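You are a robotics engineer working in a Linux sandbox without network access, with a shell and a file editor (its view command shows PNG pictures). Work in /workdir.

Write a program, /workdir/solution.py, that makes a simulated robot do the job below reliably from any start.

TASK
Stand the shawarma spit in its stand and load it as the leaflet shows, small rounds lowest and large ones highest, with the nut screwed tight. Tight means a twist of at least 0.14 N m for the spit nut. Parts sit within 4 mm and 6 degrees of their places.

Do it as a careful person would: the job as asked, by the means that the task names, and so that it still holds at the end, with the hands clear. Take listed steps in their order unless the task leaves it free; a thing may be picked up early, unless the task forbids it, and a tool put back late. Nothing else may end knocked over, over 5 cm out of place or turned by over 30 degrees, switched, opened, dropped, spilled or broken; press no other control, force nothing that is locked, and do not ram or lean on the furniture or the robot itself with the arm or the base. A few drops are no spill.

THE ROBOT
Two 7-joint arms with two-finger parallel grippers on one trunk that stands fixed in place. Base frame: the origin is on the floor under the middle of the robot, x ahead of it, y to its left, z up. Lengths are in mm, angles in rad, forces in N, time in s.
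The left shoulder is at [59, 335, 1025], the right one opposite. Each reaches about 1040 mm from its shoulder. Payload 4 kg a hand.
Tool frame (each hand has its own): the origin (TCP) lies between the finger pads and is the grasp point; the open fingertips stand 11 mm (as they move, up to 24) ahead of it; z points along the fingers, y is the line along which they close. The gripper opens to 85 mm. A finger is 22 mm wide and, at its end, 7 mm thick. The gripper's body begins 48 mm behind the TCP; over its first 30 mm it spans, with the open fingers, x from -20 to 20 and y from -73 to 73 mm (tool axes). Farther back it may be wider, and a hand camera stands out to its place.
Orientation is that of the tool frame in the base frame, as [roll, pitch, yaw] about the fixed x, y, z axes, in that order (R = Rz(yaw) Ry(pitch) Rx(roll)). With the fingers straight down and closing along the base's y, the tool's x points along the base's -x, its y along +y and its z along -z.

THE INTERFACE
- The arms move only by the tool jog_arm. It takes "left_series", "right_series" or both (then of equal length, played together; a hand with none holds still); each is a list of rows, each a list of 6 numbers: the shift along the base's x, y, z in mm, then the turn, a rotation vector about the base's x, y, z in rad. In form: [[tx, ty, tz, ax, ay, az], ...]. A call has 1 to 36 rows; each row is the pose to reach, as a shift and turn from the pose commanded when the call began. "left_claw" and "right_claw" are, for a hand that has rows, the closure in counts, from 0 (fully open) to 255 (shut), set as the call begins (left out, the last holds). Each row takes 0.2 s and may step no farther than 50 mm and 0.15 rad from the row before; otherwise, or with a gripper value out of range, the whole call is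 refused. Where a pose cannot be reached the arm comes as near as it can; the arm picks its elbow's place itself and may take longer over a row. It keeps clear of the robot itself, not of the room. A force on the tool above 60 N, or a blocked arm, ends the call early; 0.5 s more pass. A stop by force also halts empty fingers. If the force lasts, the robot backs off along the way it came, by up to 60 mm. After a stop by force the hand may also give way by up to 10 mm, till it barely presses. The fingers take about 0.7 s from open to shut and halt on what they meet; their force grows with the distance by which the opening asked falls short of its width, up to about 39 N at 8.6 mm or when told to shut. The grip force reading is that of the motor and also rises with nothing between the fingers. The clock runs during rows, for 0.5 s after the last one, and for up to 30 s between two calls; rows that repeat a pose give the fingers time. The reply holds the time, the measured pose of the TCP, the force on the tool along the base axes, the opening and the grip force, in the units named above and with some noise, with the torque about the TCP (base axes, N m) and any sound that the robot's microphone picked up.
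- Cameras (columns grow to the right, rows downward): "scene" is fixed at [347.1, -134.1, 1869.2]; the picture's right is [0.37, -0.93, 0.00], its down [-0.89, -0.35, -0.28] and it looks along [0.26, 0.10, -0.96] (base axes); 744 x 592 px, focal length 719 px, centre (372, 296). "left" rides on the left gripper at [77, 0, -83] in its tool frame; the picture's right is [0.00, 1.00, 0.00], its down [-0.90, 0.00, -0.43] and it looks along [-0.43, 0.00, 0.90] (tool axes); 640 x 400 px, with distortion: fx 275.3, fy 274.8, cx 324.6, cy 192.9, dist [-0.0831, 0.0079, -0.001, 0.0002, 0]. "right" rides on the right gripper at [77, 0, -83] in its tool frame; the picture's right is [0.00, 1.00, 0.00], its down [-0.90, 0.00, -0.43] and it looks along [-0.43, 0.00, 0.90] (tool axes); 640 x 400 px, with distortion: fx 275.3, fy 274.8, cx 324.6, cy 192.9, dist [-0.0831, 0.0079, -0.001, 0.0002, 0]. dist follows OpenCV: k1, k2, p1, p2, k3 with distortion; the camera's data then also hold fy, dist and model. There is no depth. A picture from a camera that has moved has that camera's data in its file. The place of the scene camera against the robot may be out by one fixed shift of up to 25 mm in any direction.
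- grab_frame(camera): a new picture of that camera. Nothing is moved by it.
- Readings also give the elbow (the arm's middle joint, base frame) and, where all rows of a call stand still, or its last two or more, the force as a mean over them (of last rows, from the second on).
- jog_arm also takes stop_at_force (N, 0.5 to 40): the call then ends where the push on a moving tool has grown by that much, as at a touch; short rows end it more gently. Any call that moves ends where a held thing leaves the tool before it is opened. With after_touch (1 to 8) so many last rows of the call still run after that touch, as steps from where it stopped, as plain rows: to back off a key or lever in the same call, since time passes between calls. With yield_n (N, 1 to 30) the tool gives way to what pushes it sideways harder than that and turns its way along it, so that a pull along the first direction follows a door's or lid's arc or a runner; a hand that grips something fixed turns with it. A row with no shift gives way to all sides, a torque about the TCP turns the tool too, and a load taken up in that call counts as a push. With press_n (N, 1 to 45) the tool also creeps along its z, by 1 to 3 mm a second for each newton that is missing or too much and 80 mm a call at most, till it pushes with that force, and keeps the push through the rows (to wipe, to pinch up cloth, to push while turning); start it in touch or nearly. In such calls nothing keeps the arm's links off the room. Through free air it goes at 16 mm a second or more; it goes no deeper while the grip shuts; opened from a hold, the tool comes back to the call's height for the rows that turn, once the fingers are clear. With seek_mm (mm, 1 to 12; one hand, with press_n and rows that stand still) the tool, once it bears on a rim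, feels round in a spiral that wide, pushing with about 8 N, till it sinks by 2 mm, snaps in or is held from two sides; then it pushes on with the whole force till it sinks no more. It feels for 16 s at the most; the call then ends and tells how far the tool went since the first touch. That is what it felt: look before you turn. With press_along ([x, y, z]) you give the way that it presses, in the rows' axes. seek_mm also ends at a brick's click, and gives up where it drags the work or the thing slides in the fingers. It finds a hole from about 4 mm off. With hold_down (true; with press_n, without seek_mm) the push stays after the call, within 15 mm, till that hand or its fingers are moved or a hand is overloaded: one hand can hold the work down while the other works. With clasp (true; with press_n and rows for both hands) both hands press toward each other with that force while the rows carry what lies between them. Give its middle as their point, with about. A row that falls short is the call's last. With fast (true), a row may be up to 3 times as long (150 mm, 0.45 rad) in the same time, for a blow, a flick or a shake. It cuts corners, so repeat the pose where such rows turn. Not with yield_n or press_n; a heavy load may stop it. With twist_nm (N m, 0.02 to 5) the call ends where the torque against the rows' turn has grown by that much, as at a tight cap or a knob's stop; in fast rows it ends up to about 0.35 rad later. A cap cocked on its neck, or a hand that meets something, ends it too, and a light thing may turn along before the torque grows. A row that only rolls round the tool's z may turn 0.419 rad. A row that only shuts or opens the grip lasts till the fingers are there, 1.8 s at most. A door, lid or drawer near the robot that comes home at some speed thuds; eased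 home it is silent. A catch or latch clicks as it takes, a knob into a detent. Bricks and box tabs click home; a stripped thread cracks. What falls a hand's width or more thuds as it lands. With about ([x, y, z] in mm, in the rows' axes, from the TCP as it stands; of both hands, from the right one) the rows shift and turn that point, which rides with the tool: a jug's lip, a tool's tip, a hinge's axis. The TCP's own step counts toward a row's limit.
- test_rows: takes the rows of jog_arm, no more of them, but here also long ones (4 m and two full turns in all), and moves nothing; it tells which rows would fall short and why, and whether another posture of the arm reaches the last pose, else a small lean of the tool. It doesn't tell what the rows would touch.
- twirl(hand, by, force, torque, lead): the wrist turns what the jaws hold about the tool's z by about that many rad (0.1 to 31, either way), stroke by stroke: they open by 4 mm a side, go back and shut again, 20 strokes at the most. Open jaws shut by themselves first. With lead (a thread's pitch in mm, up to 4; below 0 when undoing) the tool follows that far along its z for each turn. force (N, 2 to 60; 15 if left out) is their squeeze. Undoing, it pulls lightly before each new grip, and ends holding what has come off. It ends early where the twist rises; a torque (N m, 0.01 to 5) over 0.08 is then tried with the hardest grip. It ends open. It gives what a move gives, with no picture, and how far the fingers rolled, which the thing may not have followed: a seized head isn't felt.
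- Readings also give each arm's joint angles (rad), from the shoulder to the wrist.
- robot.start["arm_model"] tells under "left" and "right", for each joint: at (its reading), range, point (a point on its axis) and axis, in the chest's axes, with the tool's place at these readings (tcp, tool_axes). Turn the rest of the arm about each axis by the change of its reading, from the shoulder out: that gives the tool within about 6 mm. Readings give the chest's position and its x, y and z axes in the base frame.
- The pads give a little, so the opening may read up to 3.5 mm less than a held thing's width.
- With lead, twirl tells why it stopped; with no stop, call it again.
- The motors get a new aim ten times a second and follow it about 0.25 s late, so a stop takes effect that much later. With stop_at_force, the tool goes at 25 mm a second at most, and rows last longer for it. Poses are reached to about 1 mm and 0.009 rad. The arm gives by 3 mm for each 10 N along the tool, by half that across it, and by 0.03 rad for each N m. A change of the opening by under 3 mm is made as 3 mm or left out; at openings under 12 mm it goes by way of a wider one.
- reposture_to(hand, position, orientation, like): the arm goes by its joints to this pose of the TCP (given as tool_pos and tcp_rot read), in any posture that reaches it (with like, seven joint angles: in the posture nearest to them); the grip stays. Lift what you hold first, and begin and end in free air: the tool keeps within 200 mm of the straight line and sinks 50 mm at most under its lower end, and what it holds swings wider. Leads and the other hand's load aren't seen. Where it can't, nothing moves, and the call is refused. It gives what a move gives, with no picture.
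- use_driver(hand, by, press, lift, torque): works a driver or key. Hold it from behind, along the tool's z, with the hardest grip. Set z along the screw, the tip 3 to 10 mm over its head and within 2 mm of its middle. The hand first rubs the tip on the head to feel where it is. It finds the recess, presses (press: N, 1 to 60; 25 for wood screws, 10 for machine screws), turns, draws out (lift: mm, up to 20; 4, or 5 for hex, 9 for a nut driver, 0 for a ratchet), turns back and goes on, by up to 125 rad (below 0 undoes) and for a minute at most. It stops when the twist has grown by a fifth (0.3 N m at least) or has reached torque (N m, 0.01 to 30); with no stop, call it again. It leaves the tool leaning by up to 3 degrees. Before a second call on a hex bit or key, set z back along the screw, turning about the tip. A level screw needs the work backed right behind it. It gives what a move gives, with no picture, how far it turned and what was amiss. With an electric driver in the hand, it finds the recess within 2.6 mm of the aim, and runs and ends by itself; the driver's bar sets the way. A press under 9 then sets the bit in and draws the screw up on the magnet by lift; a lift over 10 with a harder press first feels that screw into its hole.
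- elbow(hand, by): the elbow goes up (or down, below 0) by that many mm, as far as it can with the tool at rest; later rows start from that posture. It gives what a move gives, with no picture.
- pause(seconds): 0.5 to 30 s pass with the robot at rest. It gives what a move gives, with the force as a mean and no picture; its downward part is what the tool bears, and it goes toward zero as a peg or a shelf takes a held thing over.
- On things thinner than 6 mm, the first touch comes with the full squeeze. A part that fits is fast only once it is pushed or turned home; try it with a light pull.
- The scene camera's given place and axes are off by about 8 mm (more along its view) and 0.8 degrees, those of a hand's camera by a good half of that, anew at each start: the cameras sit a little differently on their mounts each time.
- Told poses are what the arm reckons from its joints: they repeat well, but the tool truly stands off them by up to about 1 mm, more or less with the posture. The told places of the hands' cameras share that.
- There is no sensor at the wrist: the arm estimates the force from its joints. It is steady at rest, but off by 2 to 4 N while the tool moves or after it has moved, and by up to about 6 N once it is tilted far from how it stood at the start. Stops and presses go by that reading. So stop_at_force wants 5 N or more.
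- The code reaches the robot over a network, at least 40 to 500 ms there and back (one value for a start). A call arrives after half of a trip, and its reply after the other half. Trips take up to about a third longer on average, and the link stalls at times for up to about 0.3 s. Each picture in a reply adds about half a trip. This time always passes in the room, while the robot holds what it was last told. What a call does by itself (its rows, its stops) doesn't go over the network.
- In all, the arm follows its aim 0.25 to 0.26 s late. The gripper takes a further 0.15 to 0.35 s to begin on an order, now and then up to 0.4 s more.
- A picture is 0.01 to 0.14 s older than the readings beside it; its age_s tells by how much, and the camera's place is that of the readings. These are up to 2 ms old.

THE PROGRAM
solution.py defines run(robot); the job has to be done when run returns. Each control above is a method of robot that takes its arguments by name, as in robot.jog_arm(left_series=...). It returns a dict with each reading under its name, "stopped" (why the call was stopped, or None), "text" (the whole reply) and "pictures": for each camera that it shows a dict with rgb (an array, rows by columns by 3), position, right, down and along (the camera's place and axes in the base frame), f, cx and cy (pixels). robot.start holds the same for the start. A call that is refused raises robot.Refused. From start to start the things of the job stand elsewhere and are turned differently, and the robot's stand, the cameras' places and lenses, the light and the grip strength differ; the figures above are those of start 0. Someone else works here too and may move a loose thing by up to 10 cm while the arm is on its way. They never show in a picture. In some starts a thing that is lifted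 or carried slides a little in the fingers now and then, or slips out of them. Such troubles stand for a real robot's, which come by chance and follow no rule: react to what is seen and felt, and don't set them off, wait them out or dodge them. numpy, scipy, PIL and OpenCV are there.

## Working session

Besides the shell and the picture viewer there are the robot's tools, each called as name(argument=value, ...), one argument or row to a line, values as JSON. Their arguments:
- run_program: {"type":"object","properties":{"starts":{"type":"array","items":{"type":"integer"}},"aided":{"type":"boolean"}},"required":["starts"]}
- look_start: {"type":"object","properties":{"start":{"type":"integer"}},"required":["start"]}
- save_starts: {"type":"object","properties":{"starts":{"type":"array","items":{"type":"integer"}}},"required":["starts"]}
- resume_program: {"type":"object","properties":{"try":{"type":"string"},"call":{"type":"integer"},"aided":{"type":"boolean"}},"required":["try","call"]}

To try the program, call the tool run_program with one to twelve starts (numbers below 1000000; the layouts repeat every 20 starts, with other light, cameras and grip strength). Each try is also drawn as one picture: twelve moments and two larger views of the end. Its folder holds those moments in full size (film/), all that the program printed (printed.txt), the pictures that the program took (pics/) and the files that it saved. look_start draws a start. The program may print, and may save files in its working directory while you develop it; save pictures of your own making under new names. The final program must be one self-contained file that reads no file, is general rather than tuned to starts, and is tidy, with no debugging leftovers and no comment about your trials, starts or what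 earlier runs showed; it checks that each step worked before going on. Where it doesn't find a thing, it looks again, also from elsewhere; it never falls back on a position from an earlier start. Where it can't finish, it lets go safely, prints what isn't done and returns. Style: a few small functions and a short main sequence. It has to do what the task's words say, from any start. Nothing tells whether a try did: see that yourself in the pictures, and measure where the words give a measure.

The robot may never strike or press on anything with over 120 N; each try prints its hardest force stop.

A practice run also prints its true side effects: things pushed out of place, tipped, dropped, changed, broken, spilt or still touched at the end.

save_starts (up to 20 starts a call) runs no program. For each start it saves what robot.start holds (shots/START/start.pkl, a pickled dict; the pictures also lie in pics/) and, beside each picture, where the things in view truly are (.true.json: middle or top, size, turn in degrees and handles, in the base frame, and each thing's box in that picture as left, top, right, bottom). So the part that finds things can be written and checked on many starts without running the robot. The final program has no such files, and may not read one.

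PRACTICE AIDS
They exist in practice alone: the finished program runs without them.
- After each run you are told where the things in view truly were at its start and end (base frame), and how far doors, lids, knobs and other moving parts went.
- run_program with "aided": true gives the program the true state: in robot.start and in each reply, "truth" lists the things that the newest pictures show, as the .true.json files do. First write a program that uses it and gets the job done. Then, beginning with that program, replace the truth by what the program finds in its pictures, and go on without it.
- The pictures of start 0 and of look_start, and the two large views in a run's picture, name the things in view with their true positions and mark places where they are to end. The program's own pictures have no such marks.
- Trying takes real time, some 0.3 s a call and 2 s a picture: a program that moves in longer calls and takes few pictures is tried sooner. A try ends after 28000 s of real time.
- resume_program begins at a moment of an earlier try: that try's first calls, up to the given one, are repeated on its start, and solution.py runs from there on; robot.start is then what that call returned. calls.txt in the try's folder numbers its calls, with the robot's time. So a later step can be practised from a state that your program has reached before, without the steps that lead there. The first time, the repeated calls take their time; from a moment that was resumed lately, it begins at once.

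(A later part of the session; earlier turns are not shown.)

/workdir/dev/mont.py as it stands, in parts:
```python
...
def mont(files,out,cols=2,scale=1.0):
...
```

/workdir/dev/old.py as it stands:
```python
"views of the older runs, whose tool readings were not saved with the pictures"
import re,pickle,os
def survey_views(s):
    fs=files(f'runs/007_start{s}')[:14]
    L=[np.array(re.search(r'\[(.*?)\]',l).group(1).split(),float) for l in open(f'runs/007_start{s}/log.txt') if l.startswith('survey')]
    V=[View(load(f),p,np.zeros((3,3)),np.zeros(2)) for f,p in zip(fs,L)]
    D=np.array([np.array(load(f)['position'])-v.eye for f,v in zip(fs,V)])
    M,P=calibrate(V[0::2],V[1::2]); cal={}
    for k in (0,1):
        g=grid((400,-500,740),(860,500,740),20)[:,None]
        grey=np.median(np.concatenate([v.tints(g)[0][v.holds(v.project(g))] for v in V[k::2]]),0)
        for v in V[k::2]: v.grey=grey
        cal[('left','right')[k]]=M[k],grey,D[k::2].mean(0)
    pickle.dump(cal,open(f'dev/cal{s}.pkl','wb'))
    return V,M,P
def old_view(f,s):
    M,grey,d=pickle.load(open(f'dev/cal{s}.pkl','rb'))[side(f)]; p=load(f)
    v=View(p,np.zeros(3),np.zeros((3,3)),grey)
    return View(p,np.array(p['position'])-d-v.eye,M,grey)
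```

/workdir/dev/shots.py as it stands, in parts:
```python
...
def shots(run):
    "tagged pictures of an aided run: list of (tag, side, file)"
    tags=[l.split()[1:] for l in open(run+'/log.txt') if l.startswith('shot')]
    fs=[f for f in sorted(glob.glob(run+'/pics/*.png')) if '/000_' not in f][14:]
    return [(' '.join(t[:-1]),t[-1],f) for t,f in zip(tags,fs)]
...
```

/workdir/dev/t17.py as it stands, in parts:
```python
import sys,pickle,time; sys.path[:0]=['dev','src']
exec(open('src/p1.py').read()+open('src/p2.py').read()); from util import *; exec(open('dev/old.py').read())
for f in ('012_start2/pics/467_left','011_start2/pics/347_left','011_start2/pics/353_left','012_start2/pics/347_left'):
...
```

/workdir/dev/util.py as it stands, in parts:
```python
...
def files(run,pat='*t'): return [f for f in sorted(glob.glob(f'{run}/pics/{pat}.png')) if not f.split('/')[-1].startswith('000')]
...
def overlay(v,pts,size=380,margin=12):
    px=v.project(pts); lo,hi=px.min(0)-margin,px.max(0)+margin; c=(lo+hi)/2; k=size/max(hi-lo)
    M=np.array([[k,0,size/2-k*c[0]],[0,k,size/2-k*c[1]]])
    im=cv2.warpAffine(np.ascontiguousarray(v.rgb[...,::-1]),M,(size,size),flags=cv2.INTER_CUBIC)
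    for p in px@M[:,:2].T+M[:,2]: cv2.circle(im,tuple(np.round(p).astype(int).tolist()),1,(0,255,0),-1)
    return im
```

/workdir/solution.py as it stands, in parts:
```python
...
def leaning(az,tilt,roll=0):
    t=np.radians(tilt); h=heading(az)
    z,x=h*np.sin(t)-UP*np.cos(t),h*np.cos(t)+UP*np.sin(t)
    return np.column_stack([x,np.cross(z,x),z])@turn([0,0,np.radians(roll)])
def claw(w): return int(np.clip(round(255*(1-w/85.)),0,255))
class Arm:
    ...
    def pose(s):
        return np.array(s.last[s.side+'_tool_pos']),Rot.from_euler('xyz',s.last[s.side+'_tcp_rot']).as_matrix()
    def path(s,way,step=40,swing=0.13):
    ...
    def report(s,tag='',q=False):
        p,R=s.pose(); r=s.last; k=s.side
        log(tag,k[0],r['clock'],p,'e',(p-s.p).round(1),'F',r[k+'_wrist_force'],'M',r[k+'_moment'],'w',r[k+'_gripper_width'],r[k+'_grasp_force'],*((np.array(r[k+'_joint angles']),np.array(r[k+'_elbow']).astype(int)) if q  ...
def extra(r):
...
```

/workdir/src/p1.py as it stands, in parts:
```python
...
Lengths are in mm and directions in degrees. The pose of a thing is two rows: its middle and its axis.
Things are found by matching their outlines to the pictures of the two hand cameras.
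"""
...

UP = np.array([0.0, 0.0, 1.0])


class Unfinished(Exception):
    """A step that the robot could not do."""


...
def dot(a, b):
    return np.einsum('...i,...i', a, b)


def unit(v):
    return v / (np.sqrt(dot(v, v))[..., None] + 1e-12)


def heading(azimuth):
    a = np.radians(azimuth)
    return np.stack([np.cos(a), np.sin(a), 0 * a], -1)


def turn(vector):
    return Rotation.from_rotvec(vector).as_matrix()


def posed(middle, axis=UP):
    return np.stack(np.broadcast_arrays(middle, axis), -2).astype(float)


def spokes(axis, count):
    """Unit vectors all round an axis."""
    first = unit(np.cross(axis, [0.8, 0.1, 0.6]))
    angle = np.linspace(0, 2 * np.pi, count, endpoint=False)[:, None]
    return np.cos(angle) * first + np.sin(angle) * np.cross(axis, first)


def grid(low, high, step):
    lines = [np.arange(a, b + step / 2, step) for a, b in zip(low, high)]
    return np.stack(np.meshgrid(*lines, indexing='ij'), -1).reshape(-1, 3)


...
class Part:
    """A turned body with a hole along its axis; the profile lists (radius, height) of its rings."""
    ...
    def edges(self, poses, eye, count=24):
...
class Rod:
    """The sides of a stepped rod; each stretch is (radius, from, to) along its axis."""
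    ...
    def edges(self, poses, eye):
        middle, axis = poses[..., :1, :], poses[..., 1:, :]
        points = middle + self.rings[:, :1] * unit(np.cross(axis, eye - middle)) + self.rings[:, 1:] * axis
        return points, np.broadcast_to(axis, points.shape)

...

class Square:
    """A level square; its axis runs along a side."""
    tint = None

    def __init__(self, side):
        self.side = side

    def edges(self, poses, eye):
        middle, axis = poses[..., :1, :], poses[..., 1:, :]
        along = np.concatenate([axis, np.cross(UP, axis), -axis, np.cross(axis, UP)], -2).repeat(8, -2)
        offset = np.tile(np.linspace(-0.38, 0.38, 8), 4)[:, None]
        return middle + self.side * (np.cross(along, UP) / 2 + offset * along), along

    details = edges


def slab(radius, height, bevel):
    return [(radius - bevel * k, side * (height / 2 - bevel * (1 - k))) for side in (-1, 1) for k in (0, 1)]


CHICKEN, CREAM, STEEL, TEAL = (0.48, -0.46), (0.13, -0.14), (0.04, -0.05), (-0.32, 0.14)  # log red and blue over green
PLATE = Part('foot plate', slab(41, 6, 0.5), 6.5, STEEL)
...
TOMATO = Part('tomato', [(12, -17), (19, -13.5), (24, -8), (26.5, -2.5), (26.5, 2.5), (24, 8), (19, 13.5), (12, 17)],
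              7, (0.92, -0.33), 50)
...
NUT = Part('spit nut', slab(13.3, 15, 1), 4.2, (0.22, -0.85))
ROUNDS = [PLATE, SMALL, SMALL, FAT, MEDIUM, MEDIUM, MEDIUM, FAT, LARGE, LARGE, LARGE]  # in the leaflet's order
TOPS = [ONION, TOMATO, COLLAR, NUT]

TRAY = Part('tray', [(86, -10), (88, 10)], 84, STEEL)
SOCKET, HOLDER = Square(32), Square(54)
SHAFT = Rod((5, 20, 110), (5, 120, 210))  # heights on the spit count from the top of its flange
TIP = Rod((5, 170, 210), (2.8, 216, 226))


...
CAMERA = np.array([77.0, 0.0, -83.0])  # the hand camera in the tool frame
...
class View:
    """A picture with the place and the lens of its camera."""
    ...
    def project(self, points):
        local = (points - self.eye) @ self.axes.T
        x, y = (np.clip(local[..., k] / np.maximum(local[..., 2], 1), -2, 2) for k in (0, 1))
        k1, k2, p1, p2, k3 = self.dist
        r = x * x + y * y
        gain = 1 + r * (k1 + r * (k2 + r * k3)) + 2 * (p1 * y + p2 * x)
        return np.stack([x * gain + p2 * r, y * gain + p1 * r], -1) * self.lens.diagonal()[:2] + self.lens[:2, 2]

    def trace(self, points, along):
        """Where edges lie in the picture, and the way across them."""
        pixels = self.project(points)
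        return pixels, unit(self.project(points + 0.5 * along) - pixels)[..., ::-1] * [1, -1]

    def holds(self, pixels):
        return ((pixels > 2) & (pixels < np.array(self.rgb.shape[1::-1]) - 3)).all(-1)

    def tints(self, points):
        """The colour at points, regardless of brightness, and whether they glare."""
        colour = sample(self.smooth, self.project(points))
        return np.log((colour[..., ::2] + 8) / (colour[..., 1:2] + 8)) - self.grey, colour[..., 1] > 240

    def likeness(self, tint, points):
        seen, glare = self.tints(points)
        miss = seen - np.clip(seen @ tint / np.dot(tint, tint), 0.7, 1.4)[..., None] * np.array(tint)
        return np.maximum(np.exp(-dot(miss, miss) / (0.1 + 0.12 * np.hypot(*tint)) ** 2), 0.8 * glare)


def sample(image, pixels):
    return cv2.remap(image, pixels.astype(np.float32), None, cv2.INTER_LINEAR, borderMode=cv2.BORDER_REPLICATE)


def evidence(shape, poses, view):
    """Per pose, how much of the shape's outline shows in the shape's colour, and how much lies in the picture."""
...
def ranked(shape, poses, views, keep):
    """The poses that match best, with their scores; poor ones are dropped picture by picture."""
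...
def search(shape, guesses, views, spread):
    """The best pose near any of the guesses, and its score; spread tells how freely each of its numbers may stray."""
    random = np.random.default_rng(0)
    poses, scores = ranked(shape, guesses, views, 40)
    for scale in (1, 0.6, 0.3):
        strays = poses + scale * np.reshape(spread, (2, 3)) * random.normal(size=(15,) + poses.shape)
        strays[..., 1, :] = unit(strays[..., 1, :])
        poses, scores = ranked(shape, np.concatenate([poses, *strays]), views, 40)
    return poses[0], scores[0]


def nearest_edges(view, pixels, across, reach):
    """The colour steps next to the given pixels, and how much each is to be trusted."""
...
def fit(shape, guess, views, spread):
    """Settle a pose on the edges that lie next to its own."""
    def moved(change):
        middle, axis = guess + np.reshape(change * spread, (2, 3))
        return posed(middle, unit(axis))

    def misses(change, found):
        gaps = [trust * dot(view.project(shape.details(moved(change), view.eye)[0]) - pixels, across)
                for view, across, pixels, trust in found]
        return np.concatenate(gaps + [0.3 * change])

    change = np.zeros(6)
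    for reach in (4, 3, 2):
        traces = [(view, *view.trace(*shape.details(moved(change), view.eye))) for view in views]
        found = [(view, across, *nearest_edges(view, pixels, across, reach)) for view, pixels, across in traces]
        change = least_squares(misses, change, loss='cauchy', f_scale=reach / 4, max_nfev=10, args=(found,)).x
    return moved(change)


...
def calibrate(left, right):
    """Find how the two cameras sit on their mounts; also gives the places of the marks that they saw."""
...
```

```bash
cd /workdir; python3 - <<'E'
s=open('src/p1.py').read()
s=s.replace('''class Unfinished(Exception):
    """A step that the robot could not do."""
''','''class Mishap(Exception):
    """Something did not go as it should."""


def require(condition, complaint):
    if not condition:
        raise Mishap(complaint)
''')
s=s.replace('''TRAY = Part('tray', [(86, -10), (88, 10)], 84, STEEL)
SOCKET, HOLDER = Square(32), Square(54)
SHAFT = Rod((5, 20, 110), (5, 120, 210))  # heights on the spit count from the top of its flange
TIP = Rod((5, 170, 210), (2.8, 216, 226))
''','''RIM, SOCKET, HOLDER = Part('rim of the tray', [(85.5, 0)], 84, STEEL), Square(32), Square(54)
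FLANGE = Part('flange of the spit', slab(13, 6, 0.5), 5, STEEL)  # the pose of the spit is that of its flange
SHOULDER, TIP = 217, 231  # heights on the spit
SHAFT = Rod((5, 20, 110), (5, 120, 210))
STUD = Part('stud', [(2.8, -1), (2.2, 0)], 2.2, STEEL)
''')
s=s.replace('''    """The best pose near any of the guesses, and its score; spread tells how freely each of its numbers may stray."""''','''    """The best pose near any of the guesses, and its score; the rows of spread are the ways in which it may stray."""''')
s=s.replace('''        strays = poses + scale * np.reshape(spread, (2, 3)) * random.normal(size=(15,) + poses.shape)
        strays[..., 1, :] = unit(strays[..., 1, :])
        poses, scores = ranked(shape, np.concatenate([poses, *strays]), views, 40)
    return poses[0], scores[0]
''','''        strays = strayed(poses, scale * random.normal(size=(15, len(poses), len(spread))), spread)
        poses, scores = ranked(shape, np.concatenate([poses, *strays]), views, 40)
    return fit(shape, poses[0], views, spread), scores[0]
''')
s=s.replace('''    def moved(change):
        middle, axis = guess + np.reshape(change * spread, (2, 3))
        return posed(middle, unit(axis))

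''','').replace('moved(change)','strayed(guess, change, spread)').replace("change = np.zeros(6)","change = np.zeros(len(spread))")
s=s.replace('''def spokes(axis, count):''','''def leeway(shifts, tilts=()):
    """The ways in which a pose may stray, from vectors for its middle and vectors for its axis."""
    return np.array([[shift, 0 * UP] for shift in shifts] + [[0 * UP, tilt] for tilt in tilts], float)


def strayed(poses, amounts, spread):
    poses = poses + np.tensordot(amounts, spread, 1)
    return posed(poses[..., 0, :], unit(poses[..., 1, :]))


def spokes(axis, count):''')
s=s.replace("UP = np.array([0.0, 0.0, 1.0])","AXES = np.eye(3)\nFLAT, UP = AXES[:2], AXES[2]")
open('src/p1.py','w').write(s)
E
cat > src/p2.py <<'E'


# ---------------------------------------------------------------- finding the things

WORKTOP = np.array([[380.0, -540.0], [860.0, 540.0]])  # the corners of what the hands look over


def worktop(height, step):
    return grid((*WORKTOP[0], height), (*WORKTOP[1], height), step)


def around(pose, reach, step, axes=AXES):
    """Poses like this one within a box; reach is counted along the rows of axes."""
    return posed(pose[0] + grid(-np.array(reach), reach, step) @ axes, pose[1])


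def find(name, shape, guesses, views, spread, least=0.3):
    pose, score = search(shape, guesses, views, spread)
    require(score > least, f'the {name} is not to be seen')
    return pose


def find_square(name, shape, middle, views):
    guesses = np.concatenate([around(posed(middle, heading(yaw)), (4, 4, 2), 2) for yaw in range(-45, 45, 4)])
    return find(name, shape, guesses, views, leeway(AXES, 0.02 * FLAT))


def find_stand(views, marks):
    """The pose of the top of the stand's socket."""
    low = np.percentile(marks[((marks[:, :2] > WORKTOP[0]) & (marks[:, :2] < WORKTOP[1])).all(1), 2], 8)
    rim = find('tray', RIM, posed(worktop(low + 20, 6)), views, leeway(np.diag([3, 3, 5])))
    return find_square('stand', SOCKET, rim[0] + 15 * UP, views)


def find_spit(views, table):
    """The poses of the spit and of its holder."""
    spit = find('spit', SHAFT, posed(worktop(table + 37, 4)), views, leeway(2 * FLAT, 0.01 * FLAT))
    return spit, find_square('holder', HOLDER, spit[0] - 33 * UP, views)


def rack_places(views, table):
    """Poses on the floors of the racks, with their axes along the racks."""
    floor = worktop(table + 6, 4)
    rows = floor.reshape(-1, len(np.unique(floor[:, 1])), 3)
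    teal = np.mean([view.likeness(TEAL, rows) * view.holds(view.project(rows)) for view in views], 0) > 0.1
    count, labels = cv2.connectedComponents(cv2.dilate(teal.astype(np.uint8), np.ones((7, 7))))
    for spots in (rows[teal & (labels == label)] for label in range(1, count)):
        if len(spots) > 200:
            a, b, c, _ = np.c_[cv2.boxPoints(cv2.minAreaRect(spots[:, :2].astype(np.float32))), np.full(4, table + 6)]
            short, long = sorted((a - b, c - b), key=np.linalg.norm)
            along, across = np.meshgrid(np.linspace(0, 1, 130), np.linspace(0.25, 0.75, 11))
            yield posed(b + along.reshape(-1, 1) * long + across.reshape(-1, 1) * short, unit(long))


def find_racked(parts, views, table):
    """Those of the parts that stand in the racks, as (part, pose). The best match claims its slot first."""
    places, matches, found = np.concatenate(list(rack_places(views, table))), [], []
    for part in dict.fromkeys(parts):
        poses, scores = ranked(part, places + [part.radius * UP, 0 * UP], views, 300)
        matches += [(part is PLATE, -score, part, pose) for pose, score in zip(poses, scores) if score > 0.17]
    wanted = list(parts)
    for _, _, part, pose in sorted(matches, key=lambda match: match[:2]):
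        if part in wanted and all(abs((pose[0] - other[0]) @ other[1]) > 25 for _, other in found):
            wanted.remove(part)
            found.append((part, fit(part, pose, views, leeway(2 * FLAT))))
    return found


def find_parts(parts, views, table):
    """Where the parts are, as (part, pose); those that do not show are left out."""
    found = find_racked([part for part in parts if part in ROUNDS], views, table)
    for part in (part for part in parts if part in TOPS):
        pose, score = search(part, posed(worktop(table + part.height / 2, 4)), views, leeway(2 * FLAT))
        if score > 0.3:
            found.append((part, pose))
    return found


def find_again(part, pose, views):
    """The pose of a part from close by; it may have rolled in its slot or been moved on the table."""
    if part in TOPS:
        return find(part.name, part, around(pose, (110, 110, 0), 2.5), views, leeway(1.5 * FLAT))
    slot = np.array([np.cross(pose[1], UP), pose[1], UP])
    return find(part.name, part, around(pose, (24, 6, 0), 1.5, slot), views, leeway(slot[:2], 0.015 * slot[::2]), 0.2)


def find_tip(spit, bare, views):
    """The tip of the spit, which has some play in its socket; the rod is bare from the given height on."""
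    shape = Spike(bare - spit[0, 2])
    guesses = posed(spit[0], unit(UP + grid((-5, -5, 0), (5, 5, 0), 0.5) / TIP))
    return spit[0] + TIP * find('tip of the spit', shape, guesses, views, leeway((), FLAT / TIP), 0.2)[1]
E
python3 - <<'E'
s=open('/workdir/src/p1.py').read()
s=s.replace('''class Square:''','''class Spike(Rod):
    """The upper end of the spit, from a height on, with the face of its stud."""

    def __init__(self, bare):
        low = np.clip(bare + 6, SHOULDER - 70, SHOULDER - 3)
        super().__init__((2.8, SHOULDER + 3, TIP - 2), *[(5, low, SHOULDER - 3)] * int(low < SHOULDER - 6))

    def details(self, pose, eye):
        out = spokes(pose[1], 12)
        points, along = self.edges(pose, eye)
        return np.r_[points, pose[0] + (TIP - 0.4) * pose[1] + 2.5 * out], np.r_[along, np.cross(pose[1], out)]


class Square:''').replace("STUD = Part('stud', [(2.8, -1), (2.2, 0)], 2.2, STEEL)\n","")
open('/workdir/src/p1.py','w').write(s)
E
cat > src/p3.py <<'E'


# ---------------------------------------------------------------- the arms

# Places of the hand as (x, y outward, z), with its heading inward, its tilt from straight down and its roll.
HOME = (580, 270, 1080), 15, 65
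SURVEY = [((560, 270, 1110), 10, 30), ((500, 220, 1110), 20, 40, 55), ((500, 340, 1110), 0, 40, -55),
          ((660, 360, 1090), 10, 20, -55), ((680, 210, 1090), 20, 25, 55), ((640, 420, 1090), 55, 40),
          ((560, 180, 1110), -25, 35)]
WRIST_DOWN, WRIST_UP = (0, 0.3, -0.2, 1.5, 0, 0.9, 0), (-0.2, 0.1, -0.2, 2.3, -0.5, -0.45, 0.5)  # joints of the left arm
OPEN = 85


class Arm:
    """One arm with its gripper and its camera. A stance is a place of the tool with the tool's axes."""

    def __init__(self, robot, side):
        self.robot, self.side, self.sign = robot, side, 1 if side == 'left' else -1
        self.reply, self.mount, self.grey = robot.start, np.zeros((3, 3)), np.zeros(2)
        self.opening = OPEN

    def read(self, name):
        return np.array(self.reply[f'{self.side}_{name}'])

    @property
    def place(self):
        return self.read('tool_pos')

    @property
    def axes(self):
        return Rotation.from_euler('xyz', self.read('tcp_rot')).as_matrix()

    @property
    def holding(self):
        return self.read('gripper_width') > self.opening + 1.3

    def own(self, x, y, z):
        return np.array([x, self.sign * y, z], float)

    def inward(self, angle):
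        return heading(-self.sign * angle)

    def leaning(self, inward, tilt, roll=0):
        ahead = self.inward(inward)
        x, z = np.array([ahead, -UP]).T.dot(turn(np.radians(tilt) * UP)[:2, :2].T * [1, 1]).T * [[1], [1]]
        x, z = np.cos(np.radians(tilt)) * ahead + np.sin(np.radians(tilt)) * UP, np.sin(np.radians(tilt)) * ahead - np.cos(np.radians(tilt)) * UP
        return np.column_stack([x, np.cross(z, x), z]) @ turn(-self.sign * np.radians(roll) * UP)

    def stance(self, place, *angles):
        return self.own(*place), self.leaning(*angles)

    def move(self, *way, step=40, **options):
        """Go through the stances; tells whether the tool came to the last one unhindered."""
        path = [(self.place, self.axes)]
        for place, axes in way:
            start, start_axes = path[-1]
            swing = Rotation.from_matrix(axes @ start_axes.T).as_rotvec()
            count = int(max(np.linalg.norm(place - start) / step, np.linalg.norm(swing) / 0.12)) + 1
            path += [(start + k / count * (place - start), turn(k / count * swing) @ start_axes) for k in range(1, count + 1)]
        for first in range(1, len(path), 36):
            part = path[first:first + 36]
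            rows = [np.r_[place - self.place, Rotation.from_matrix(axes @ self.axes.T).as_rotvec()].tolist() for place, axes in part]
            self.reply = self.robot.jog_arm(**{f'{self.side}_series': rows, f'{self.side}_claw': round(255 - 3 * self.opening)}, **options)
            if self.reply['stopped'] or np.linalg.norm(self.place - part[-1][0]) > 6:
                return False
        return True

    def go(self, *way, **options):
        require(self.move(*way, **options), f'the {self.side} hand did not get where it was to go')

    def shift(self, vector, **options):
        return self.move((self.place + vector, self.axes), **options)

    def settle(self, place, axes):
        """Go to a stance as exactly as the arm can."""
        for _ in range(3):
            self.go((place, axes), step=20)
            if np.linalg.norm((self.place - place)[:2]) < 0.5:
                return

    def grip(self, opening):
        self.opening = float(opening)
        self.shift(0 * UP)

    def reposture(self, stance, joints):
        like = np.array(joints) * [self.sign, 1, self.sign, 1, self.sign, 1, self.sign]
        if np.abs(self.read('joint angles') - like).max() > 0.8:
            self.reply = self.robot.reposture_to(hand=self.side, position=stance[0].tolist(), like=like.tolist(),
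                                                 orientation=Rotation.from_matrix(stance[1]).as_euler('xyz').tolist())

    def home(self):
        """Rise, go home with the empty hand open, and unwind the arm if it needs that."""
        home = self.stance(*HOME)
        if np.linalg.norm(self.place - home[0]) > 10:
            self.go((np.r_[self.place[:2], max(self.place[2], 1060)], self.axes), home)
        self.reposture(home, WRIST_UP)

    def look(self):
        return View(self.robot.grab_frame(camera=self.side)['pictures'][self.side], self.place, self.mount, self.grey)

    def survey(self):
        """Pictures of this side of the table from many directions."""
        self.opening = OPEN
        self.go((self.own(420, 330, 1150), self.axes))
        self.reposture(self.stance(*SURVEY[0]), WRIST_DOWN)
        views = []
        for stance in SURVEY:
            self.go(self.stance(*stance))
            views.append(self.look())
        self.go(self.stance(*SURVEY[0]))
        self.reposture(self.stance(*HOME), WRIST_UP)
        return views

    def relative(self, pose):
        """A pose in the tool frame."""
        return posed(pose[0] - self.place, pose[1]) @ self.axes

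    def absolute(self, held):
        return held @ self.axes.T + [self.place, 0 * UP]


class Bench:
    """The two arms and what they know of the table."""

    def __init__(self, robot):
        self.left, self.right = self.arms = Arm(robot, 'left'), Arm(robot, 'right')
        self.views, self.found = [], []
        self.socket = self.table = self.spit = self.top = None

    def hands_for(self, place):
        """The arm that works on this side, and the one that watches."""
        return self.arms if place[1] > 0 else self.arms[::-1]

    def look(self):
        return [arm.look() for arm in self.arms]

    def survey(self):
        left, right = (arm.survey() for arm in self.arms)
        self.views = [view for pair in zip(left, right) for view in pair]
        return left, right

    def get_bearings(self):
        """Calibrate both cameras on what they see, and find the stand."""
        sets = self.survey()
        mounts, marks = calibrate(*sets)
        for arm, views, mount in zip(self.arms, sets, mounts):
            spots = worktop(np.median(marks[:, 2]), 20)[:, None]
            arm.mount = mount
            arm.grey = arm.grey + np.median(np.concatenate([view.tints(spots)[0][view.holds(view.project(spots))] for view in views]), 0)
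            for view in views:
                view.grey = arm.grey
        self.socket = find_stand(self.views, marks)
        self.table = self.socket[0, 2] - 34

    def watch(self, arm):
        """Let an arm look down on the spit."""
        axes = arm.leaning(45, 70)
        place = self.spit[0] + (TIP + 227) * UP - 160 * arm.inward(45) - axes @ CAMERA
        if np.linalg.norm(arm.place - place) > 10:
            arm.opening = OPEN
            arm.home()
            arm.go((place, axes))
E
python3 - <<'E'
s=open('/workdir/src/p3.py').read()
i=s.index("        ahead = self.inward(inward)\n"); j=s.index("        return np.column_stack")
s=s[:i]+'''        ahead, sine, cosine = self.inward(inward), np.sin(np.radians(tilt)), np.cos(np.radians(tilt))
        x, z = cosine * ahead + sine * UP, sine * ahead - cosine * UP
'''+s[j:]
open('/workdir/src/p3.py','w').write(s)
E
cat > src/p4.py <<'E'


# ---------------------------------------------------------------- the spit

def find_held_spit(arm, watcher, held):
    """The pose of the spit in the tool frame; it may have slid down between the pads."""
    pose, view = arm.absolute(held), watcher.look()
    require(arm.holding, 'the spit slipped out of the fingers')
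    frame = np.array([np.cross(UP, arm.axes[:, 1]), arm.axes[:, 1], UP])
    pose[0] -= 20 * UP
    pose = find('flange', FLANGE, around(pose, (4, 0, 26), 1, frame), [view], leeway(frame[::2]), 0.2)
    return arm.relative(pose)


def stand_spit(bench):
    spit, holder = find_spit(bench.views, bench.table)
    arm, watcher = bench.hands_for(spit[0])
    watcher.go(watcher.stance((560, 200, 1000), 35, 70), (bench.socket[0] + watcher.own(-80, 100, 126), watcher.leaning(50, 70)))
    axes = arm.leaning(25, 55)
    before = spit[0] + 73 * UP - 70 * axes[:, 2]
    arm.opening = OPEN
    arm.go((np.r_[before[:2], arm.place[2]], axes), (before, axes))
    views = bench.look()
    spit = find('spit', SHAFT, around(spit, (30, 30, 0), 2), views, leeway(FLAT, 0.005 * FLAT))
    bench.socket = fit(SOCKET, bench.socket, views, leeway(FLAT, 0.01 * FLAT))
    arm.go((spit[0] + 73 * spit[1] - 8 * axes[:, 2], axes), step=10, stop_at_force=10)
    arm.grip(0)
    held = arm.relative(spit)
    arm.shift(55 * UP, step=10)
    held = find_held_spit(arm, watcher, held)
    twist = (np.arctan2(np.cross(holder[1], bench.socket[1])[2], holder[1] @ bench.socket[1]) + np.pi / 4) % (np.pi / 2) - np.pi / 4
    seat = bench.socket[0] + 3 * UP
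    arm.go((np.r_[arm.place[:2], seat[2] + 50 - axes[2] @ held[0]], axes), step=10)
    axes = turn(twist * UP) @ axes
    for miss in MISSES:
        arm.go((seat + 50 * UP - axes @ held[0], axes), step=10, stop_at_force=10)
        held = find_held_spit(arm, watcher, held)
        arm.settle(seat + 36 * UP + miss - axes @ held[0], axes)
        arm.shift(-42 * UP, step=4, stop_at_force=8)
        if arm.absolute(held)[0, 2] < seat[2] + 12:
            break
        arm.shift(15 * UP, step=10)
    else:
        raise Mishap('the spit does not go into the stand')
    arm.grip(40)
    arm.go((arm.place - 60 * axes[:, 2], axes), step=20)
    bench.spit = posed(seat)
    flange = find('spit in the stand', FLANGE, around(bench.spit, (2, 2, 12), 1), bench.look(), leeway(AXES), 0.2)
    require(abs(flange[0, 2] - seat[2]) < 3, 'the spit is not down in its socket')
    bench.top = seat[2] + 3
    watcher.go(watcher.stance((560, 200, 1000), 35, 70))
    for each in bench.arms:
        each.home()


# ---------------------------------------------------------------- loading

MISSES = np.array([(0, 0, 0), (0, 0, 0), (1.5, 0, 0), (-1.5, 0, 0), (0, 1.5, 0), (0, -1.5, 0)])
HOVER = 12


def grasp(arm, part, pose, table):
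    """The stance that takes a part, the way from which it is looked at first, and the opening for it."""
    if part in ROUNDS:
        across = -np.sign(pose[1, 1]) * pose[1]
        ahead = unit(np.cross(UP, across))
        z = np.sin(np.pi / 3) * ahead - np.cos(np.pi / 3) * np.cross(across, ahead)
        return pose[0] - (part.radius - 0.5) * z, np.column_stack([np.cross(across, z), across, z]), -50 * z, part.height + 8
    axes = arm.leaning(30, 42)
    place = np.r_[pose[0, :2], table + (14 if part is TOMATO else 11)] - axes @ [-4, 0, 15]
    return place, axes, 60 * UP, 2 * part.radius + 16


def take(bench, arm, part, pose):
    """Pick a part up after a close look at it; gives its pose in the tool frame."""
    for _ in range(3):
        place, axes, back, arm.opening = grasp(arm, part, pose, bench.table)
        arm.go((place + back + 90 * UP, axes), (place + back, axes))
        expected, pose = pose, find_again(part, pose, bench.look())
        if np.linalg.norm(pose[0] - expected[0]) < 25:
            break
        arm.shift(90 * UP)
    place, axes, back, _ = grasp(arm, part, pose, bench.table)
    arm.settle(place + back, axes)
    arm.go((place, axes), step=8, stop_at_force=8)
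    arm.grip(part.squeeze)
    require(arm.holding, f'the fingers missed the {part.name}')
    return arm.relative(pose)


def carry(bench, arm, part, held):
    """Lift a part and bring it beside the tip of the spit, its hole upright; gives the tool's axes there."""
    level = bench.spit[0] + (TIP + HOVER + part.height / 2) * UP
    arm.go((arm.place + 50 * UP, arm.axes), step=12)
    require(arm.holding, f'the {part.name} slipped out of the fingers')
    if part in ROUNDS:
        axes, ahead = arm.leaning(28, 90, 90), arm.inward(28)
        way = [(arm.place + (level - arm.absolute(held)[0]) * UP, arm.axes), (level + arm.own(-10, 160, 6) - axes @ held[0], axes)]
    else:
        axes, ahead = arm.leaning(55, 42), arm.inward(55)
        way = [(arm.place + 70 * UP, axes), (level + arm.own(-70, 130, 20) - axes @ held[0], axes)]
    arm.go(*way, (level - (part.radius + 15) * ahead - axes @ held[0], axes), step=35)
    return axes


def find_held(arm, part, held, views):
    """The pose of a part in the tool frame; it may have slid or pivoted between the pads."""
    require(arm.holding, f'the {part.name} slipped out of the fingers')
    frame = arm.axes.T
    if part in ROUNDS:
        guesses, spread = around(arm.absolute(held), (42, 0, 30), 1.5, frame), leeway(frame * [[1], [0.3], [1]])
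    else:
        guesses, spread = around(arm.absolute(held), (15, 0, 15), 1, frame), leeway(frame * [[1], [0.5], [1]], 0.03 * frame[::2])
    return arm.relative(find(part.name, part, guesses, views, spread, 0.2))


def thread(bench, arm, part, held, axes):
    """Set the hole of a held part over the tip of the spit and lower it on; gives its pose in the tool frame."""
    beside = arm.place
    for miss in MISSES:
        views = bench.look()
        held, tip = find_held(arm, part, held, views), find_tip(bench.spit, bench.top, views)
        axis = axes @ held[1] * np.sign(axes[2] @ held[1])
        if axis[2] < 0.993:
            axes = turn(np.cross(axis, UP)) @ axes
        over = tip + miss + (HOVER + part.height / 2) * UP - axes @ held[0]
        arm.go((np.r_[arm.place[:2], over[2]], axes))
        arm.settle(over, axes)
        depth = min(34, tip[2] - bench.top + 1)
        arm.shift(-(HOVER + depth) * UP, step=4, stop_at_force=7)
        sunk = over[2] - HOVER - arm.place[2]
        if not arm.holding or sunk > (4.5 if part is NUT else depth - 4):
            return held
        arm.go((over, axes), (np.r_[beside[:2], over[2]], axes), step=15)
    raise Mishap(f'the {part.name} does not go onto the spit')


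def lay(bench, arm, part, held):
    """Lower a threaded part as far as the fingers fit, let it go and draw the hand back."""
    if part in ROUNDS:
        height = max(bench.table + 105, bench.top + part.height / 2 + 24)
        opening, back = np.clip(2 * (height - bench.top - 16), part.height + 10, OPEN), -45 * arm.axes[:, 2]
    else:
        height = bench.top + part.height / 2 + 1
        opening, back = 2 * part.radius + 16, 40 * UP - 50 * arm.inward(55)
    arm.shift((height - arm.absolute(held)[0, 2]) * UP, step=5, stop_at_force=15 if part in ROUNDS else 7)
    arm.grip(opening)
    arm.go((arm.place + back, arm.axes), step=10)


def on_stack(bench, part):
    """Whether the part shows on top of the stack."""
    seat = posed(np.r_[bench.spit[0, :2], bench.top + part.height / 2])
    pose, score = search(part, around(seat, (3, 3, 18), 1.5), bench.look(), leeway(AXES))
    return score > 0.2 and abs(pose[0, 2] - seat[0, 2]) < 5


def knurl(arm, held):
    """Where the nut is, and the phase of its 24 knurls."""
    view = arm.look()
    pose = find('nut', NUT, around(held, (4, 4, 0), 1), [view], leeway(0.5 * FLAT))
    ring = sample(view.smooth, view.project(pose[0] + 7 * UP + 13.2 * spokes(UP, 240))[None])[0].sum(1)
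    return pose, np.angle(np.fft.rfft(ring)[24])


def screw_nut(bench, arm, watcher, held):
    """Turn the nut down stroke by stroke with the hardest grip, till it stays behind in the turning fingers."""
    watcher.home()
    nut, seat = arm.absolute(held), bench.spit[0, 2] + SHOULDER + NUT.height / 2
    sweep, stalls, phase = np.linspace(28, -84.5, 18)[::arm.sign] * -1, 0, np.nan
    for stroke in range(36):
        arm.grip(38)
        arm.go(*[(nut[0] - arm.leaning(angle, 42) @ held[0], arm.leaning(angle, 42)) for angle in sweep[::-1]
                 if stroke or arm.sign * (55 - angle) > 0])
        if stroke > 14:
            before, (_, phase) = phase, knurl(arm, nut)
            stalls = stalls + 1 if np.cos(phase - before) > 0.3 else 0
            if stalls == 2:
                break
        arm.grip(0)
        require(arm.holding, 'the fingers missed the nut')
        way = []
        for angle in sweep[1:]:
            nut[0, 2] = max(seat, nut[0, 2] - abs(sweep[1] - sweep[0]) / 360)
            way.append((nut[0] - arm.leaning(angle, 42) @ held[0], arm.leaning(angle, 42)))
        arm.go(*way)
    arm.go((arm.place + 45 * UP, arm.axes), step=15)
    require(stalls == 2, 'the nut does not come tight')


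def load(bench, parts):
    part = parts[0]
    for _ in range(5):
        mine = [entry for entry in bench.found if entry[0] is part]
        try:
            require(mine, f'the {part.name} is not to be seen')
            pose = mine[0][1]
            bench.found = [entry for entry in bench.found if entry is not mine[0]]
            arm, watcher = bench.hands_for(pose[0])
            arm.home()
            bench.watch(watcher)
            held = take(bench, arm, part, pose)
            axes = carry(bench, arm, part, held)
            held = thread(bench, arm, part, held, axes)
            if part is NUT:
                screw_nut(bench, arm, watcher, held)
            else:
                lay(bench, arm, part, held)
            if part is NUT or on_stack(bench, part):
                bench.top += part.height
                arm.go((arm.place + arm.own(-10, 100, 0), arm.axes))
                return
            raise Mishap(f'the {part.name} is not on the stack')
        except Mishap as mishap:
            print(mishap)
            for arm in bench.arms:
                arm.grip(min(OPEN, arm.opening + 15))
                arm.home()
            bench.survey()
            bench.found = find_parts(parts, bench.views, bench.table)
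    raise Mishap(f'the {part.name} is not on the spit')


def run(robot):
    bench, parts = Bench(robot), ROUNDS + TOPS
    try:
        bench.get_bearings()
        bench.found = find_parts(parts, bench.views, bench.table)
        stand_spit(bench)
        while parts:
            load(bench, parts)
            parts.pop(0)
    except Mishap as mishap:
        print(mishap, '- not done:', ', '.join(part.name for part in parts))
    for arm in bench.arms:
        arm.home()
E
cat > src/dbg.py <<'E'


# ---- development logging
import pickle, time, traceback, inspect
np.set_printoptions(precision=2, suppress=True, linewidth=220)
_S = dict(f=None, n=0, views=[], truth={}, clock=0, bench=None)
def log(*a):
    if _S['f'] is None: _S['f'] = open('log.txt', 'w')
    __builtins__['print'](*a, file=_S['f'], flush=True) if isinstance(__builtins__, dict) else __builtins__.print(*a, file=_S['f'], flush=True)
_print = print
def print(*a):
    _print(*a); log('PRINT', *a)
def _where(skip=('go', 'move', 'shift', 'settle', 'grip', 'find', 'search', '_search', '_fit', 'call', '_look', 'look', '<listcomp>', '<genexpr>')):
    f = inspect.currentframe().f_back.f_back
    while f and f.f_code.co_name in skip: f = f.f_back
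    return f'{f.f_code.co_name}:{f.f_lineno}'
class _Spy:
    def __init__(s, r): s.r = r; s.start = r.start; s.Refused = r.Refused
    def __getattr__(s, name):
        def call(**k):
            _S['n'] += 1
            r = getattr(s.r, name)(**k)
            _S['clock'] = r.get('clock', _S['clock'])
            if r.get('truth'): _S['truth'] = r['truth']
            if name != 'grab_frame':
                sd = k.get('hand') or ('left' if 'left_series' in k else 'right')
                ex = [l[:110] for l in r['text'].split('\n') if 'heard' in l or 'out of reach' in l]
                log(f"{_S['n']:4d} {r['clock']:6.1f} {name[:3]} {_where():22s} {sd[0]}", np.array(r[sd + '_tool_pos']), 'F', np.array(r[sd + '_wrist_force']).round(0), 'w', r[sd + '_gripper_width'], r[sd + '_grasp_force'],
                    'q', np.array(r[sd + '_joint angles']).round(1), ('STOP ' + r['stopped'][:100]) if r['stopped'] else '', *ex)
            return r
        return call
_look0, _search0, _run0 = Arm.look, search, run
def _look(self):
    v = _look0(self); v.n = _S['n']
    _S['views'].append(dict(n=_S['n'], side=self.side, tool=self.place, axes=self.axes, opening=self.opening, where=_where(), truth=_S['truth']))
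    pickle.dump(dict(views=_S['views'], cal={a.side: (a.mount, a.grey) for a in _S['bench'].arms}), open('views.pkl', 'wb'))
    return v
Arm.look = _look
def _search(shape, guesses, views, spread, *a, **k):
    t = time.time(); pose, score = _search0(shape, guesses, views, spread, *a, **k)
    name = getattr(shape, 'name', type(shape).__name__); note = ''
    key = 'shawarma' if name in ('Spike', 'Rod') or 'flange' in name else name.split()[-1] if name.split()[0] in ('top', 'spit') else name.split()[0]
    T = sorted([x for x in _S['truth'] if key in x['name']], key=lambda x: np.linalg.norm(np.array(x['centre']) - pose[0]))
    if T: note = f"true {T[0]['centre']} tilt {T[0]['tilt']} err {(pose[0] - T[0]['centre'] + (100 * pose[1] if key == 'shawarma' else 0)).round(1)}"
    if name == 'Spike': note += f' tip {pose[0] + TIP * pose[1]}'
    log(f'     see {_where():18s} {name}', pose[0].round(1), pose[1], f'score {score:.2f}', [getattr(v, 'n', 0) for v in views[:2]], f'{time.time() - t:.1f}s', note)
    return pose, score
search = _search
_init0 = Bench.__init__
def _init(self, robot): _init0(self, robot); _S['bench'] = self
Bench.__init__ = _init
_parts0 = find_parts
def find_parts(*a, **k):
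    found = _parts0(*a, **k)
    for e in found: log('     found', e[0].name, e[1][0].round(1), e[1][1])
    return found
def run(robot):
    try: _run0(_Spy(robot))
    except BaseException: log(traceback.format_exc()); raise
E
cat > dev/mk.sh <<'E'
#!/bin/bash
cd /workdir
if [ "$1" = final ]; then cat src/p[1-9].py > solution.py; else cat src/p[1-9].py src/dbg.py $2 > solution.py; fi
python3 -m py_compile solution.py && python3 -m pyflakes solution.py 2>/dev/null; wc -l solution.py
E
chmod +x dev/mk.sh; dev/mk.sh
cat > dev/t18.py <<'E'
import sys,pickle,time; sys.path[:0]=['dev','src']
exec(''.join(open(f'src/p{k}.py').read() for k in (1,2))); from util import *; exec(open('dev/old.py').read()); from shots import shots
for s in map(int,sys.argv[1:]):
    V,M,P=survey_views(s); t=time.time(); so=find_stand(V,P); table=so[0,2]-34; print(s,so.ravel(),[x.ravel() for x in find_spit(V,table)])
    F=find_parts(ROUNDS+TOPS,V,table); print([(p.name[:5],q[0].round().tolist()) for p,q in F],time.time()-t)
    S=shots(f'runs/007_start{s}'); spit=posed(so[0]+3*UP)
    for k,(tag,sd,f) in enumerate(S):
        v=old_view(f,s)
        if tag=='spitheld' and sd=='right':
            fr=np.array([heading(-25),heading(-115),UP]); print(tag,*search(FLANGE,around(posed([690,0,802.]),(4,0,26),1,fr),[v],leeway(fr[::2])))
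        if tag=='stood' and sd=='left': print(tag,*search(FLANGE,around(spit,(2,2,12),1),[v,old_view(S[k+1][2],s)],leeway(AXES)))
        if tag.startswith('out') and S[k+1:] and S[k+1][0]==tag:
            W=[v,old_view(S[k+1][2],s)]; n=sum(x[0].startswith('out') for x in S[:k])//2; top=table+40+sum(p.height for p in ROUNDS[:n]); part=ROUNDS[n]
            seat=posed(np.r_[spit[0,:2],top+part.height/2]); pose,sc=search(part,around(seat,(3,3,18),1.5),W,leeway(AXES))
            try: tip=find_tip(spit,top+part.height,W)
            except Mishap as e: tip=e
            print('  ',tag,pose[0]-seat[0],round(sc,2),'tip',tip)
E
python3 dev/t18.py 1 2
```

```text
873 solution.py
1 [691.25  -0.52 773.02   1.     0.     0.  ] [array([626.23, 169.59, 776.02,  -0.  ,  -0.  ,   1.  ]), array([625.72, 169.11, 743.22,   1.  ,   0.  ,   0.  ])]
[('small', [760.0, 285.0, 788.0]), ('fat r', [761.0, -333.0, 793.0]), ('small', [760.0, -287.0, 788.0]), ('mediu', [761.0, 239.0, 798.0]), ('large', [761.0, -240.0, 808.0]), ('large', [760.0, 331.0, 808.0]), ('large', [761.0, 147.0, 808.0]), ('mediu', [761.0, -148.0, 798.0]), ('mediu', [761.0, -379.0, 798.0]), ('fat r', [760.0, 193.0, 793.0]), ('foot ', [760.0, -194.0, 786.0]), ('onion', [648.0, -208.0, 749.0]), ('tomat', [535.0, -126.0, 756.0]), ('top c', [566.0, -214.0, 745.0]), ('spit ', [549.0, 191.0, 747.0])] 9.06660509109497
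spitheld [[689.64   0.17 829.09]
 [  0.     0.     1.  ]] 0.1282815214416601
stood [[686.99  -3.04 784.05]
 [  0.     0.     1.  ]] 0.20635400546759491
   out foot [-1.27 -1.37  3.34] 0.43 tip [ 688.97   -1.47 1007.01]
   out small [-3.35 -3.01  3.34] 0.68 tip [ 688.7    -1.18 1007.01]
   out small [-2.59  2.11  1.12] 0.6 tip [ 689.92   -0.27 1007.02]
   out fat [-2.3   1.38  0.93] 0.64 tip [ 689.89   -0.19 1007.02]
   out medium [-2.13  1.94  0.59] 0.64 tip [ 689.98   -0.07 1007.02]
   out medium [-4.07 -0.43  3.01] 0.65 tip [ 688.94   -1.33 1007.01]
   out medium [-3.99 -1.07  2.99] 0.63 tip [ 688.52   -1.59 1007.  ]
   out fat [-2.76 -1.32  3.05] 0.67 tip [ 688.71   -1.8  1007.  ]
   out large [-2.86 -0.72  3.14] 0.68 tip [ 688.86   -1.36 1007.01]
   out large [-2.85  2.63  0.81] 0.59 tip [ 690.29   -0.01 1007.02]
   out large [-2.39  2.93  0.76] 0.64 tip [ 690.28   -0.05 1007.02]Traceback (most recent call last):
  File "/workdir/dev/t18.py", line 13, in <module>
    W=[v,old_view(S[k+1][2],s)]; n=sum(x[0].startswith('out') for x in S[:k])//2; top=table+40+sum(p.height for p in ROUNDS[:n]); part=ROUNDS[n]
                                                                                                                                       ~~~~~~^^^
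IndexError: list index out of range
```

```bash
cd /workdir; cat > dev/t19.py <<'E'
import sys,pickle,time; sys.path[:0]=['dev','src']
exec(''.join(open(f'src/p{k}.py').read() for k in (1,2))); from util import *; exec(open('dev/old.py').read()); from shots import shots
ims=[]; FLANGE.tint=None
for s in range(4):
    S=shots(f'runs/007_start{s}')
    for k,c in ((1,[625,170,777.]),(2,[690,0,822.]),(4,[690,0,777.]),(5,[690,0,777.])):
        v=old_view(S[k][2],s); fr=np.array([heading(-25),heading(-115),UP])
        pose,sc=search(FLANGE,around(posed(c),(4,0,26),1,fr),[v],leeway(fr[::2])); print(s,S[k][:2],pose[0]-c,round(sc,2),evidence(FLANGE,posed(c)[None],v))
        ims.append(overlay(v,np.r_[FLANGE.details(posed(c),v.eye)[0][:48:2],[np.array(c)-36*UP,np.array(c)+20*UP]],300))
mont(ims,'v/a.png',4)
E
python3 dev/t19.py
```

```text
0 ('holder', 'right') [-0.38  0.17 -1.83] 0.35 [[0.29 1.  ]]
0 ('spitheld', 'right') [ 0.75 -0.35 -5.  ] 0.35 [[0.32 1.  ]]
0 ('stood', 'left') [-5.47  2.55 23.11] 0.28 [[0.19 1.  ]]
0 ('stood', 'right') [ 0.42 -0.2  -3.63] 0.32 [[0.24 1.  ]]
1 ('holder', 'right') [ 0.56 -0.26  0.51] 0.38 [[0.38 1.  ]]
1 ('spitheld', 'right') [-0.1   0.04  1.37] 0.3 [[0.2 1. ]]
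1 ('stood', 'left') [-4.84  2.26 27.14] 0.33 [[0.23 1.  ]]
1 ('stood', 'right') [-0.57  0.27  1.83] 0.28 [[0.23 1.  ]]
2 ('holder', 'right') [-0.97  0.45 -0.03] 0.42 [[0.36 1.  ]]
2 ('spitheld', 'right') [-0.09  0.04  3.79] 0.39 [[0.38 1.  ]]
2 ('stood', 'left') [-3.82  1.78 21.43] 0.33 [[0.28 1.  ]]
2 ('stood', 'right') [-0.88  0.41 -0.04] 0.29 [[0.17 1.  ]]
3 ('holder', 'right') [-0.03  0.01 -2.1 ] 0.49 [[0.4 1. ]]
3 ('spitheld', 'right') [ 1.06 -0.49 -4.57] 0.31 [[0.28 1.  ]]
3 ('stood', 'left') [-4.91  2.29 19.54] 0.32 [[0.27 1.  ]]
3 ('stood', 'right') [ 0.57 -0.26 -3.24] 0.37 [[0.31 1.  ]]
```

View /workdir/v/a.png

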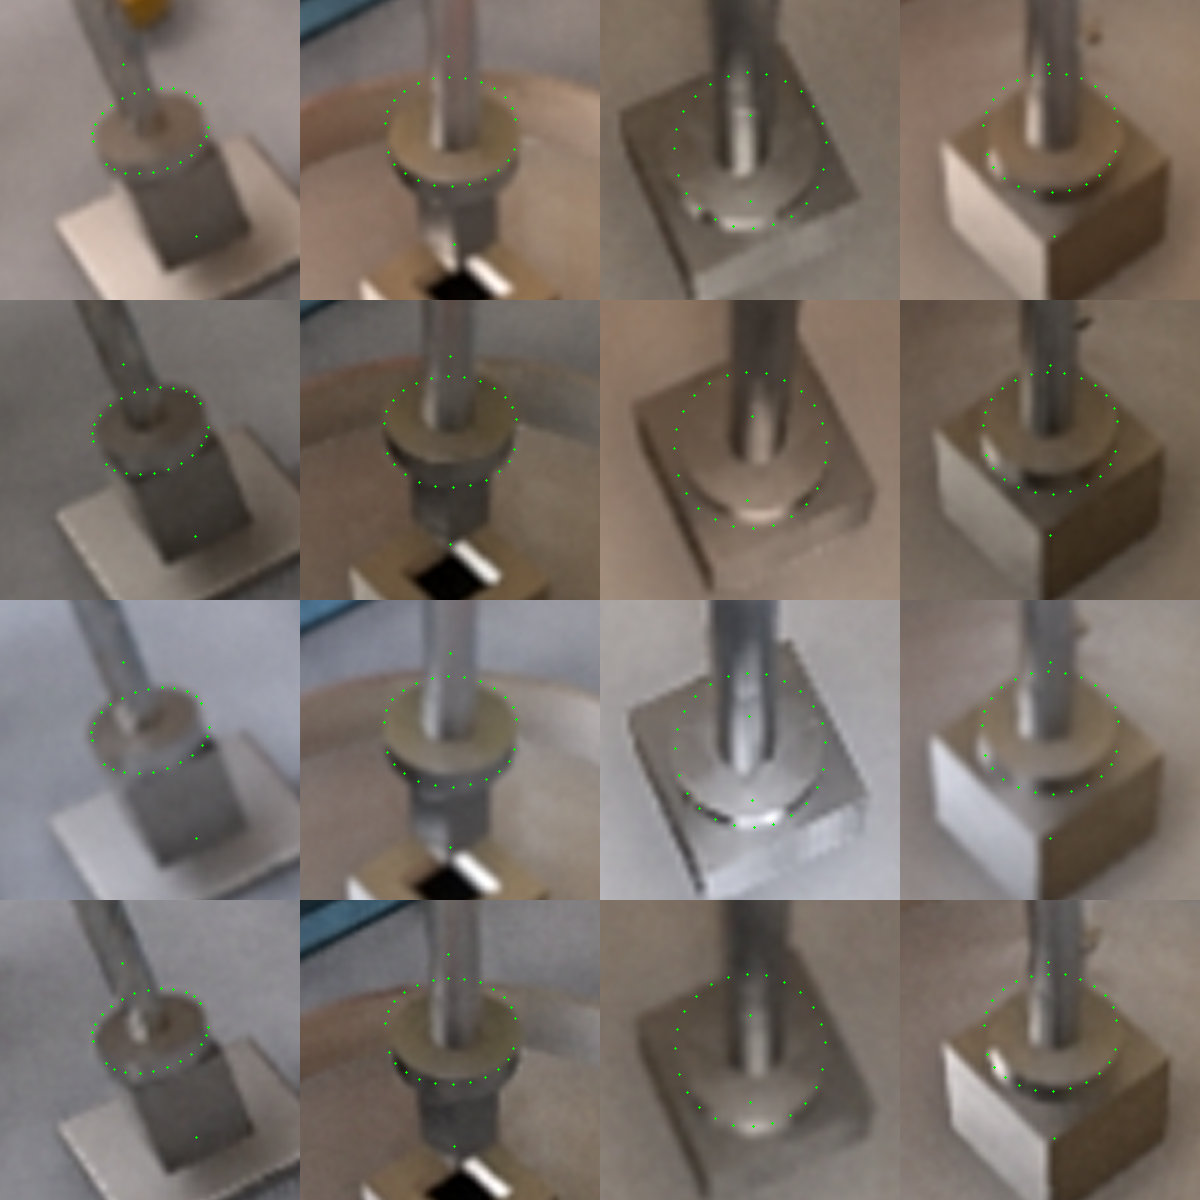

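```bash
cd /workdir; cat > dev/t20.py <<'E'
import sys,pickle,time; sys.path[:0]=['dev','src']
exec(''.join(open(f'src/p{k}.py').read() for k in (1,2))); from util import *; exec(open('dev/old.py').read())
TM={0:[[-0.21,0.57,-0.09,-2.52,2.56,-5.21],[5.27,-2.47,-3.45,-3.05,-3.82,1.54]],1:[[-6.85,-0.6,2.15,-1.,-7.43,2.33],[-3.03,-4.13,-1.25,-14.92,-0.4,2.77]],2:[[2.43,-1.48,-3.61,-2.34,-1.7,4.87],[-2.36,0.83,13.75,6.95,13.06,-1.26]],3:[[-0.35,0.85,-6.53,0.51,6.26,2.36],[1.29,5.49,4.03,4.6,-3.52,7.54]]}
V=[]
for s in range(4):
    fs=files(f'runs/007_start{s}')[:14]
    for k in (0,1):
        P=[load(f) for f in fs[k::2]]; p=dict(P[0],rgb=np.median([q['rgb'] for q in P],0).astype(np.uint8)); p.update(zip(('right','down','along'),CAMERA_AXES))
        m=np.array(TM[s][k]); V.append(View(p,np.zeros(3),np.array([m[:3],m[3:]*1e-3,[0,0,0]]),0))
def segs(g):
    ya,yb,xl,zf,zb,zt=g
    return [((11,ya,-24),(11,ya,4)),((11,yb,-24),(11,yb,4)),((xl,42.6,-24),(xl,42.6,2)),((-5,42.6,zf),(5,42.6,zf)),((11,44.6,zb),(11,48,zb)),((11,43,zt),(11,48,zt))]
def edges(g):
    S=np.array(segs(g),float); S=np.r_[S,S*[1,-1,1]]; t=np.linspace(0,1,6)[:,None]
    return (S[:,:1]+t*(S[:,1:]-S[:,:1])).reshape(-1,3),unit(S[:,1]-S[:,0]).repeat(6,0)
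x=np.r_[43.9,48.8,-11,11,-27,7,np.zeros(24)]
for reach in (7,6,5,4,3,2,2):
    P,A=edges(x[:6]); found=[]
    for v,o in zip(V,x[6:].reshape(8,3)):
        px,ac=v.trace(P+o,A); found.append((v,ac,*nearest_edges(v,px,ac,reach)))
    def res(x):
        P,_=edges(x[:6]); O=x[6:].reshape(8,3)
        return np.concatenate([tr*dot(v.project(P+o)-px,ac) for (v,ac,px,tr),o in zip(found,O)]+[np.tile(O.mean(0),100)*3])
    x=least_squares(res,x,loss='cauchy',f_scale=reach/4).x
print(x[:6]); print(x[6:].reshape(8,3).T); r=res(x)[:-300].reshape(8,2,6,6); print(np.median(abs(r),(0,1,3)),np.mean([f[3] for f in found],0).reshape(2,6,6).mean((0,2)))
mont([overlay(v,(edges(x[:6])[0]+o)[36*(k%2):][:36],380) for k,(v,o) in enumerate(zip(V[:4],x[6:].reshape(8,3)))],'v/a.png',4)
E
python3 dev/t20.py
```

```text
[ 43.94  49.02 -11.06  10.52 -27.02   6.97]
[[ 0.37 -0.25  0.11  0.24 -0.31  0.04  0.25 -0.45]
 [-0.38  1.49 -0.49  0.06 -0.05  0.78 -0.05  0.42]
 [ 0.47 -0.32  1.02  0.68 -0.49  0.33  0.14 -1.82]]
[0.23 0.23 0.19 0.23 0.23 0.22] [0.95 0.93 0.99 0.99 0.93 0.96]
```

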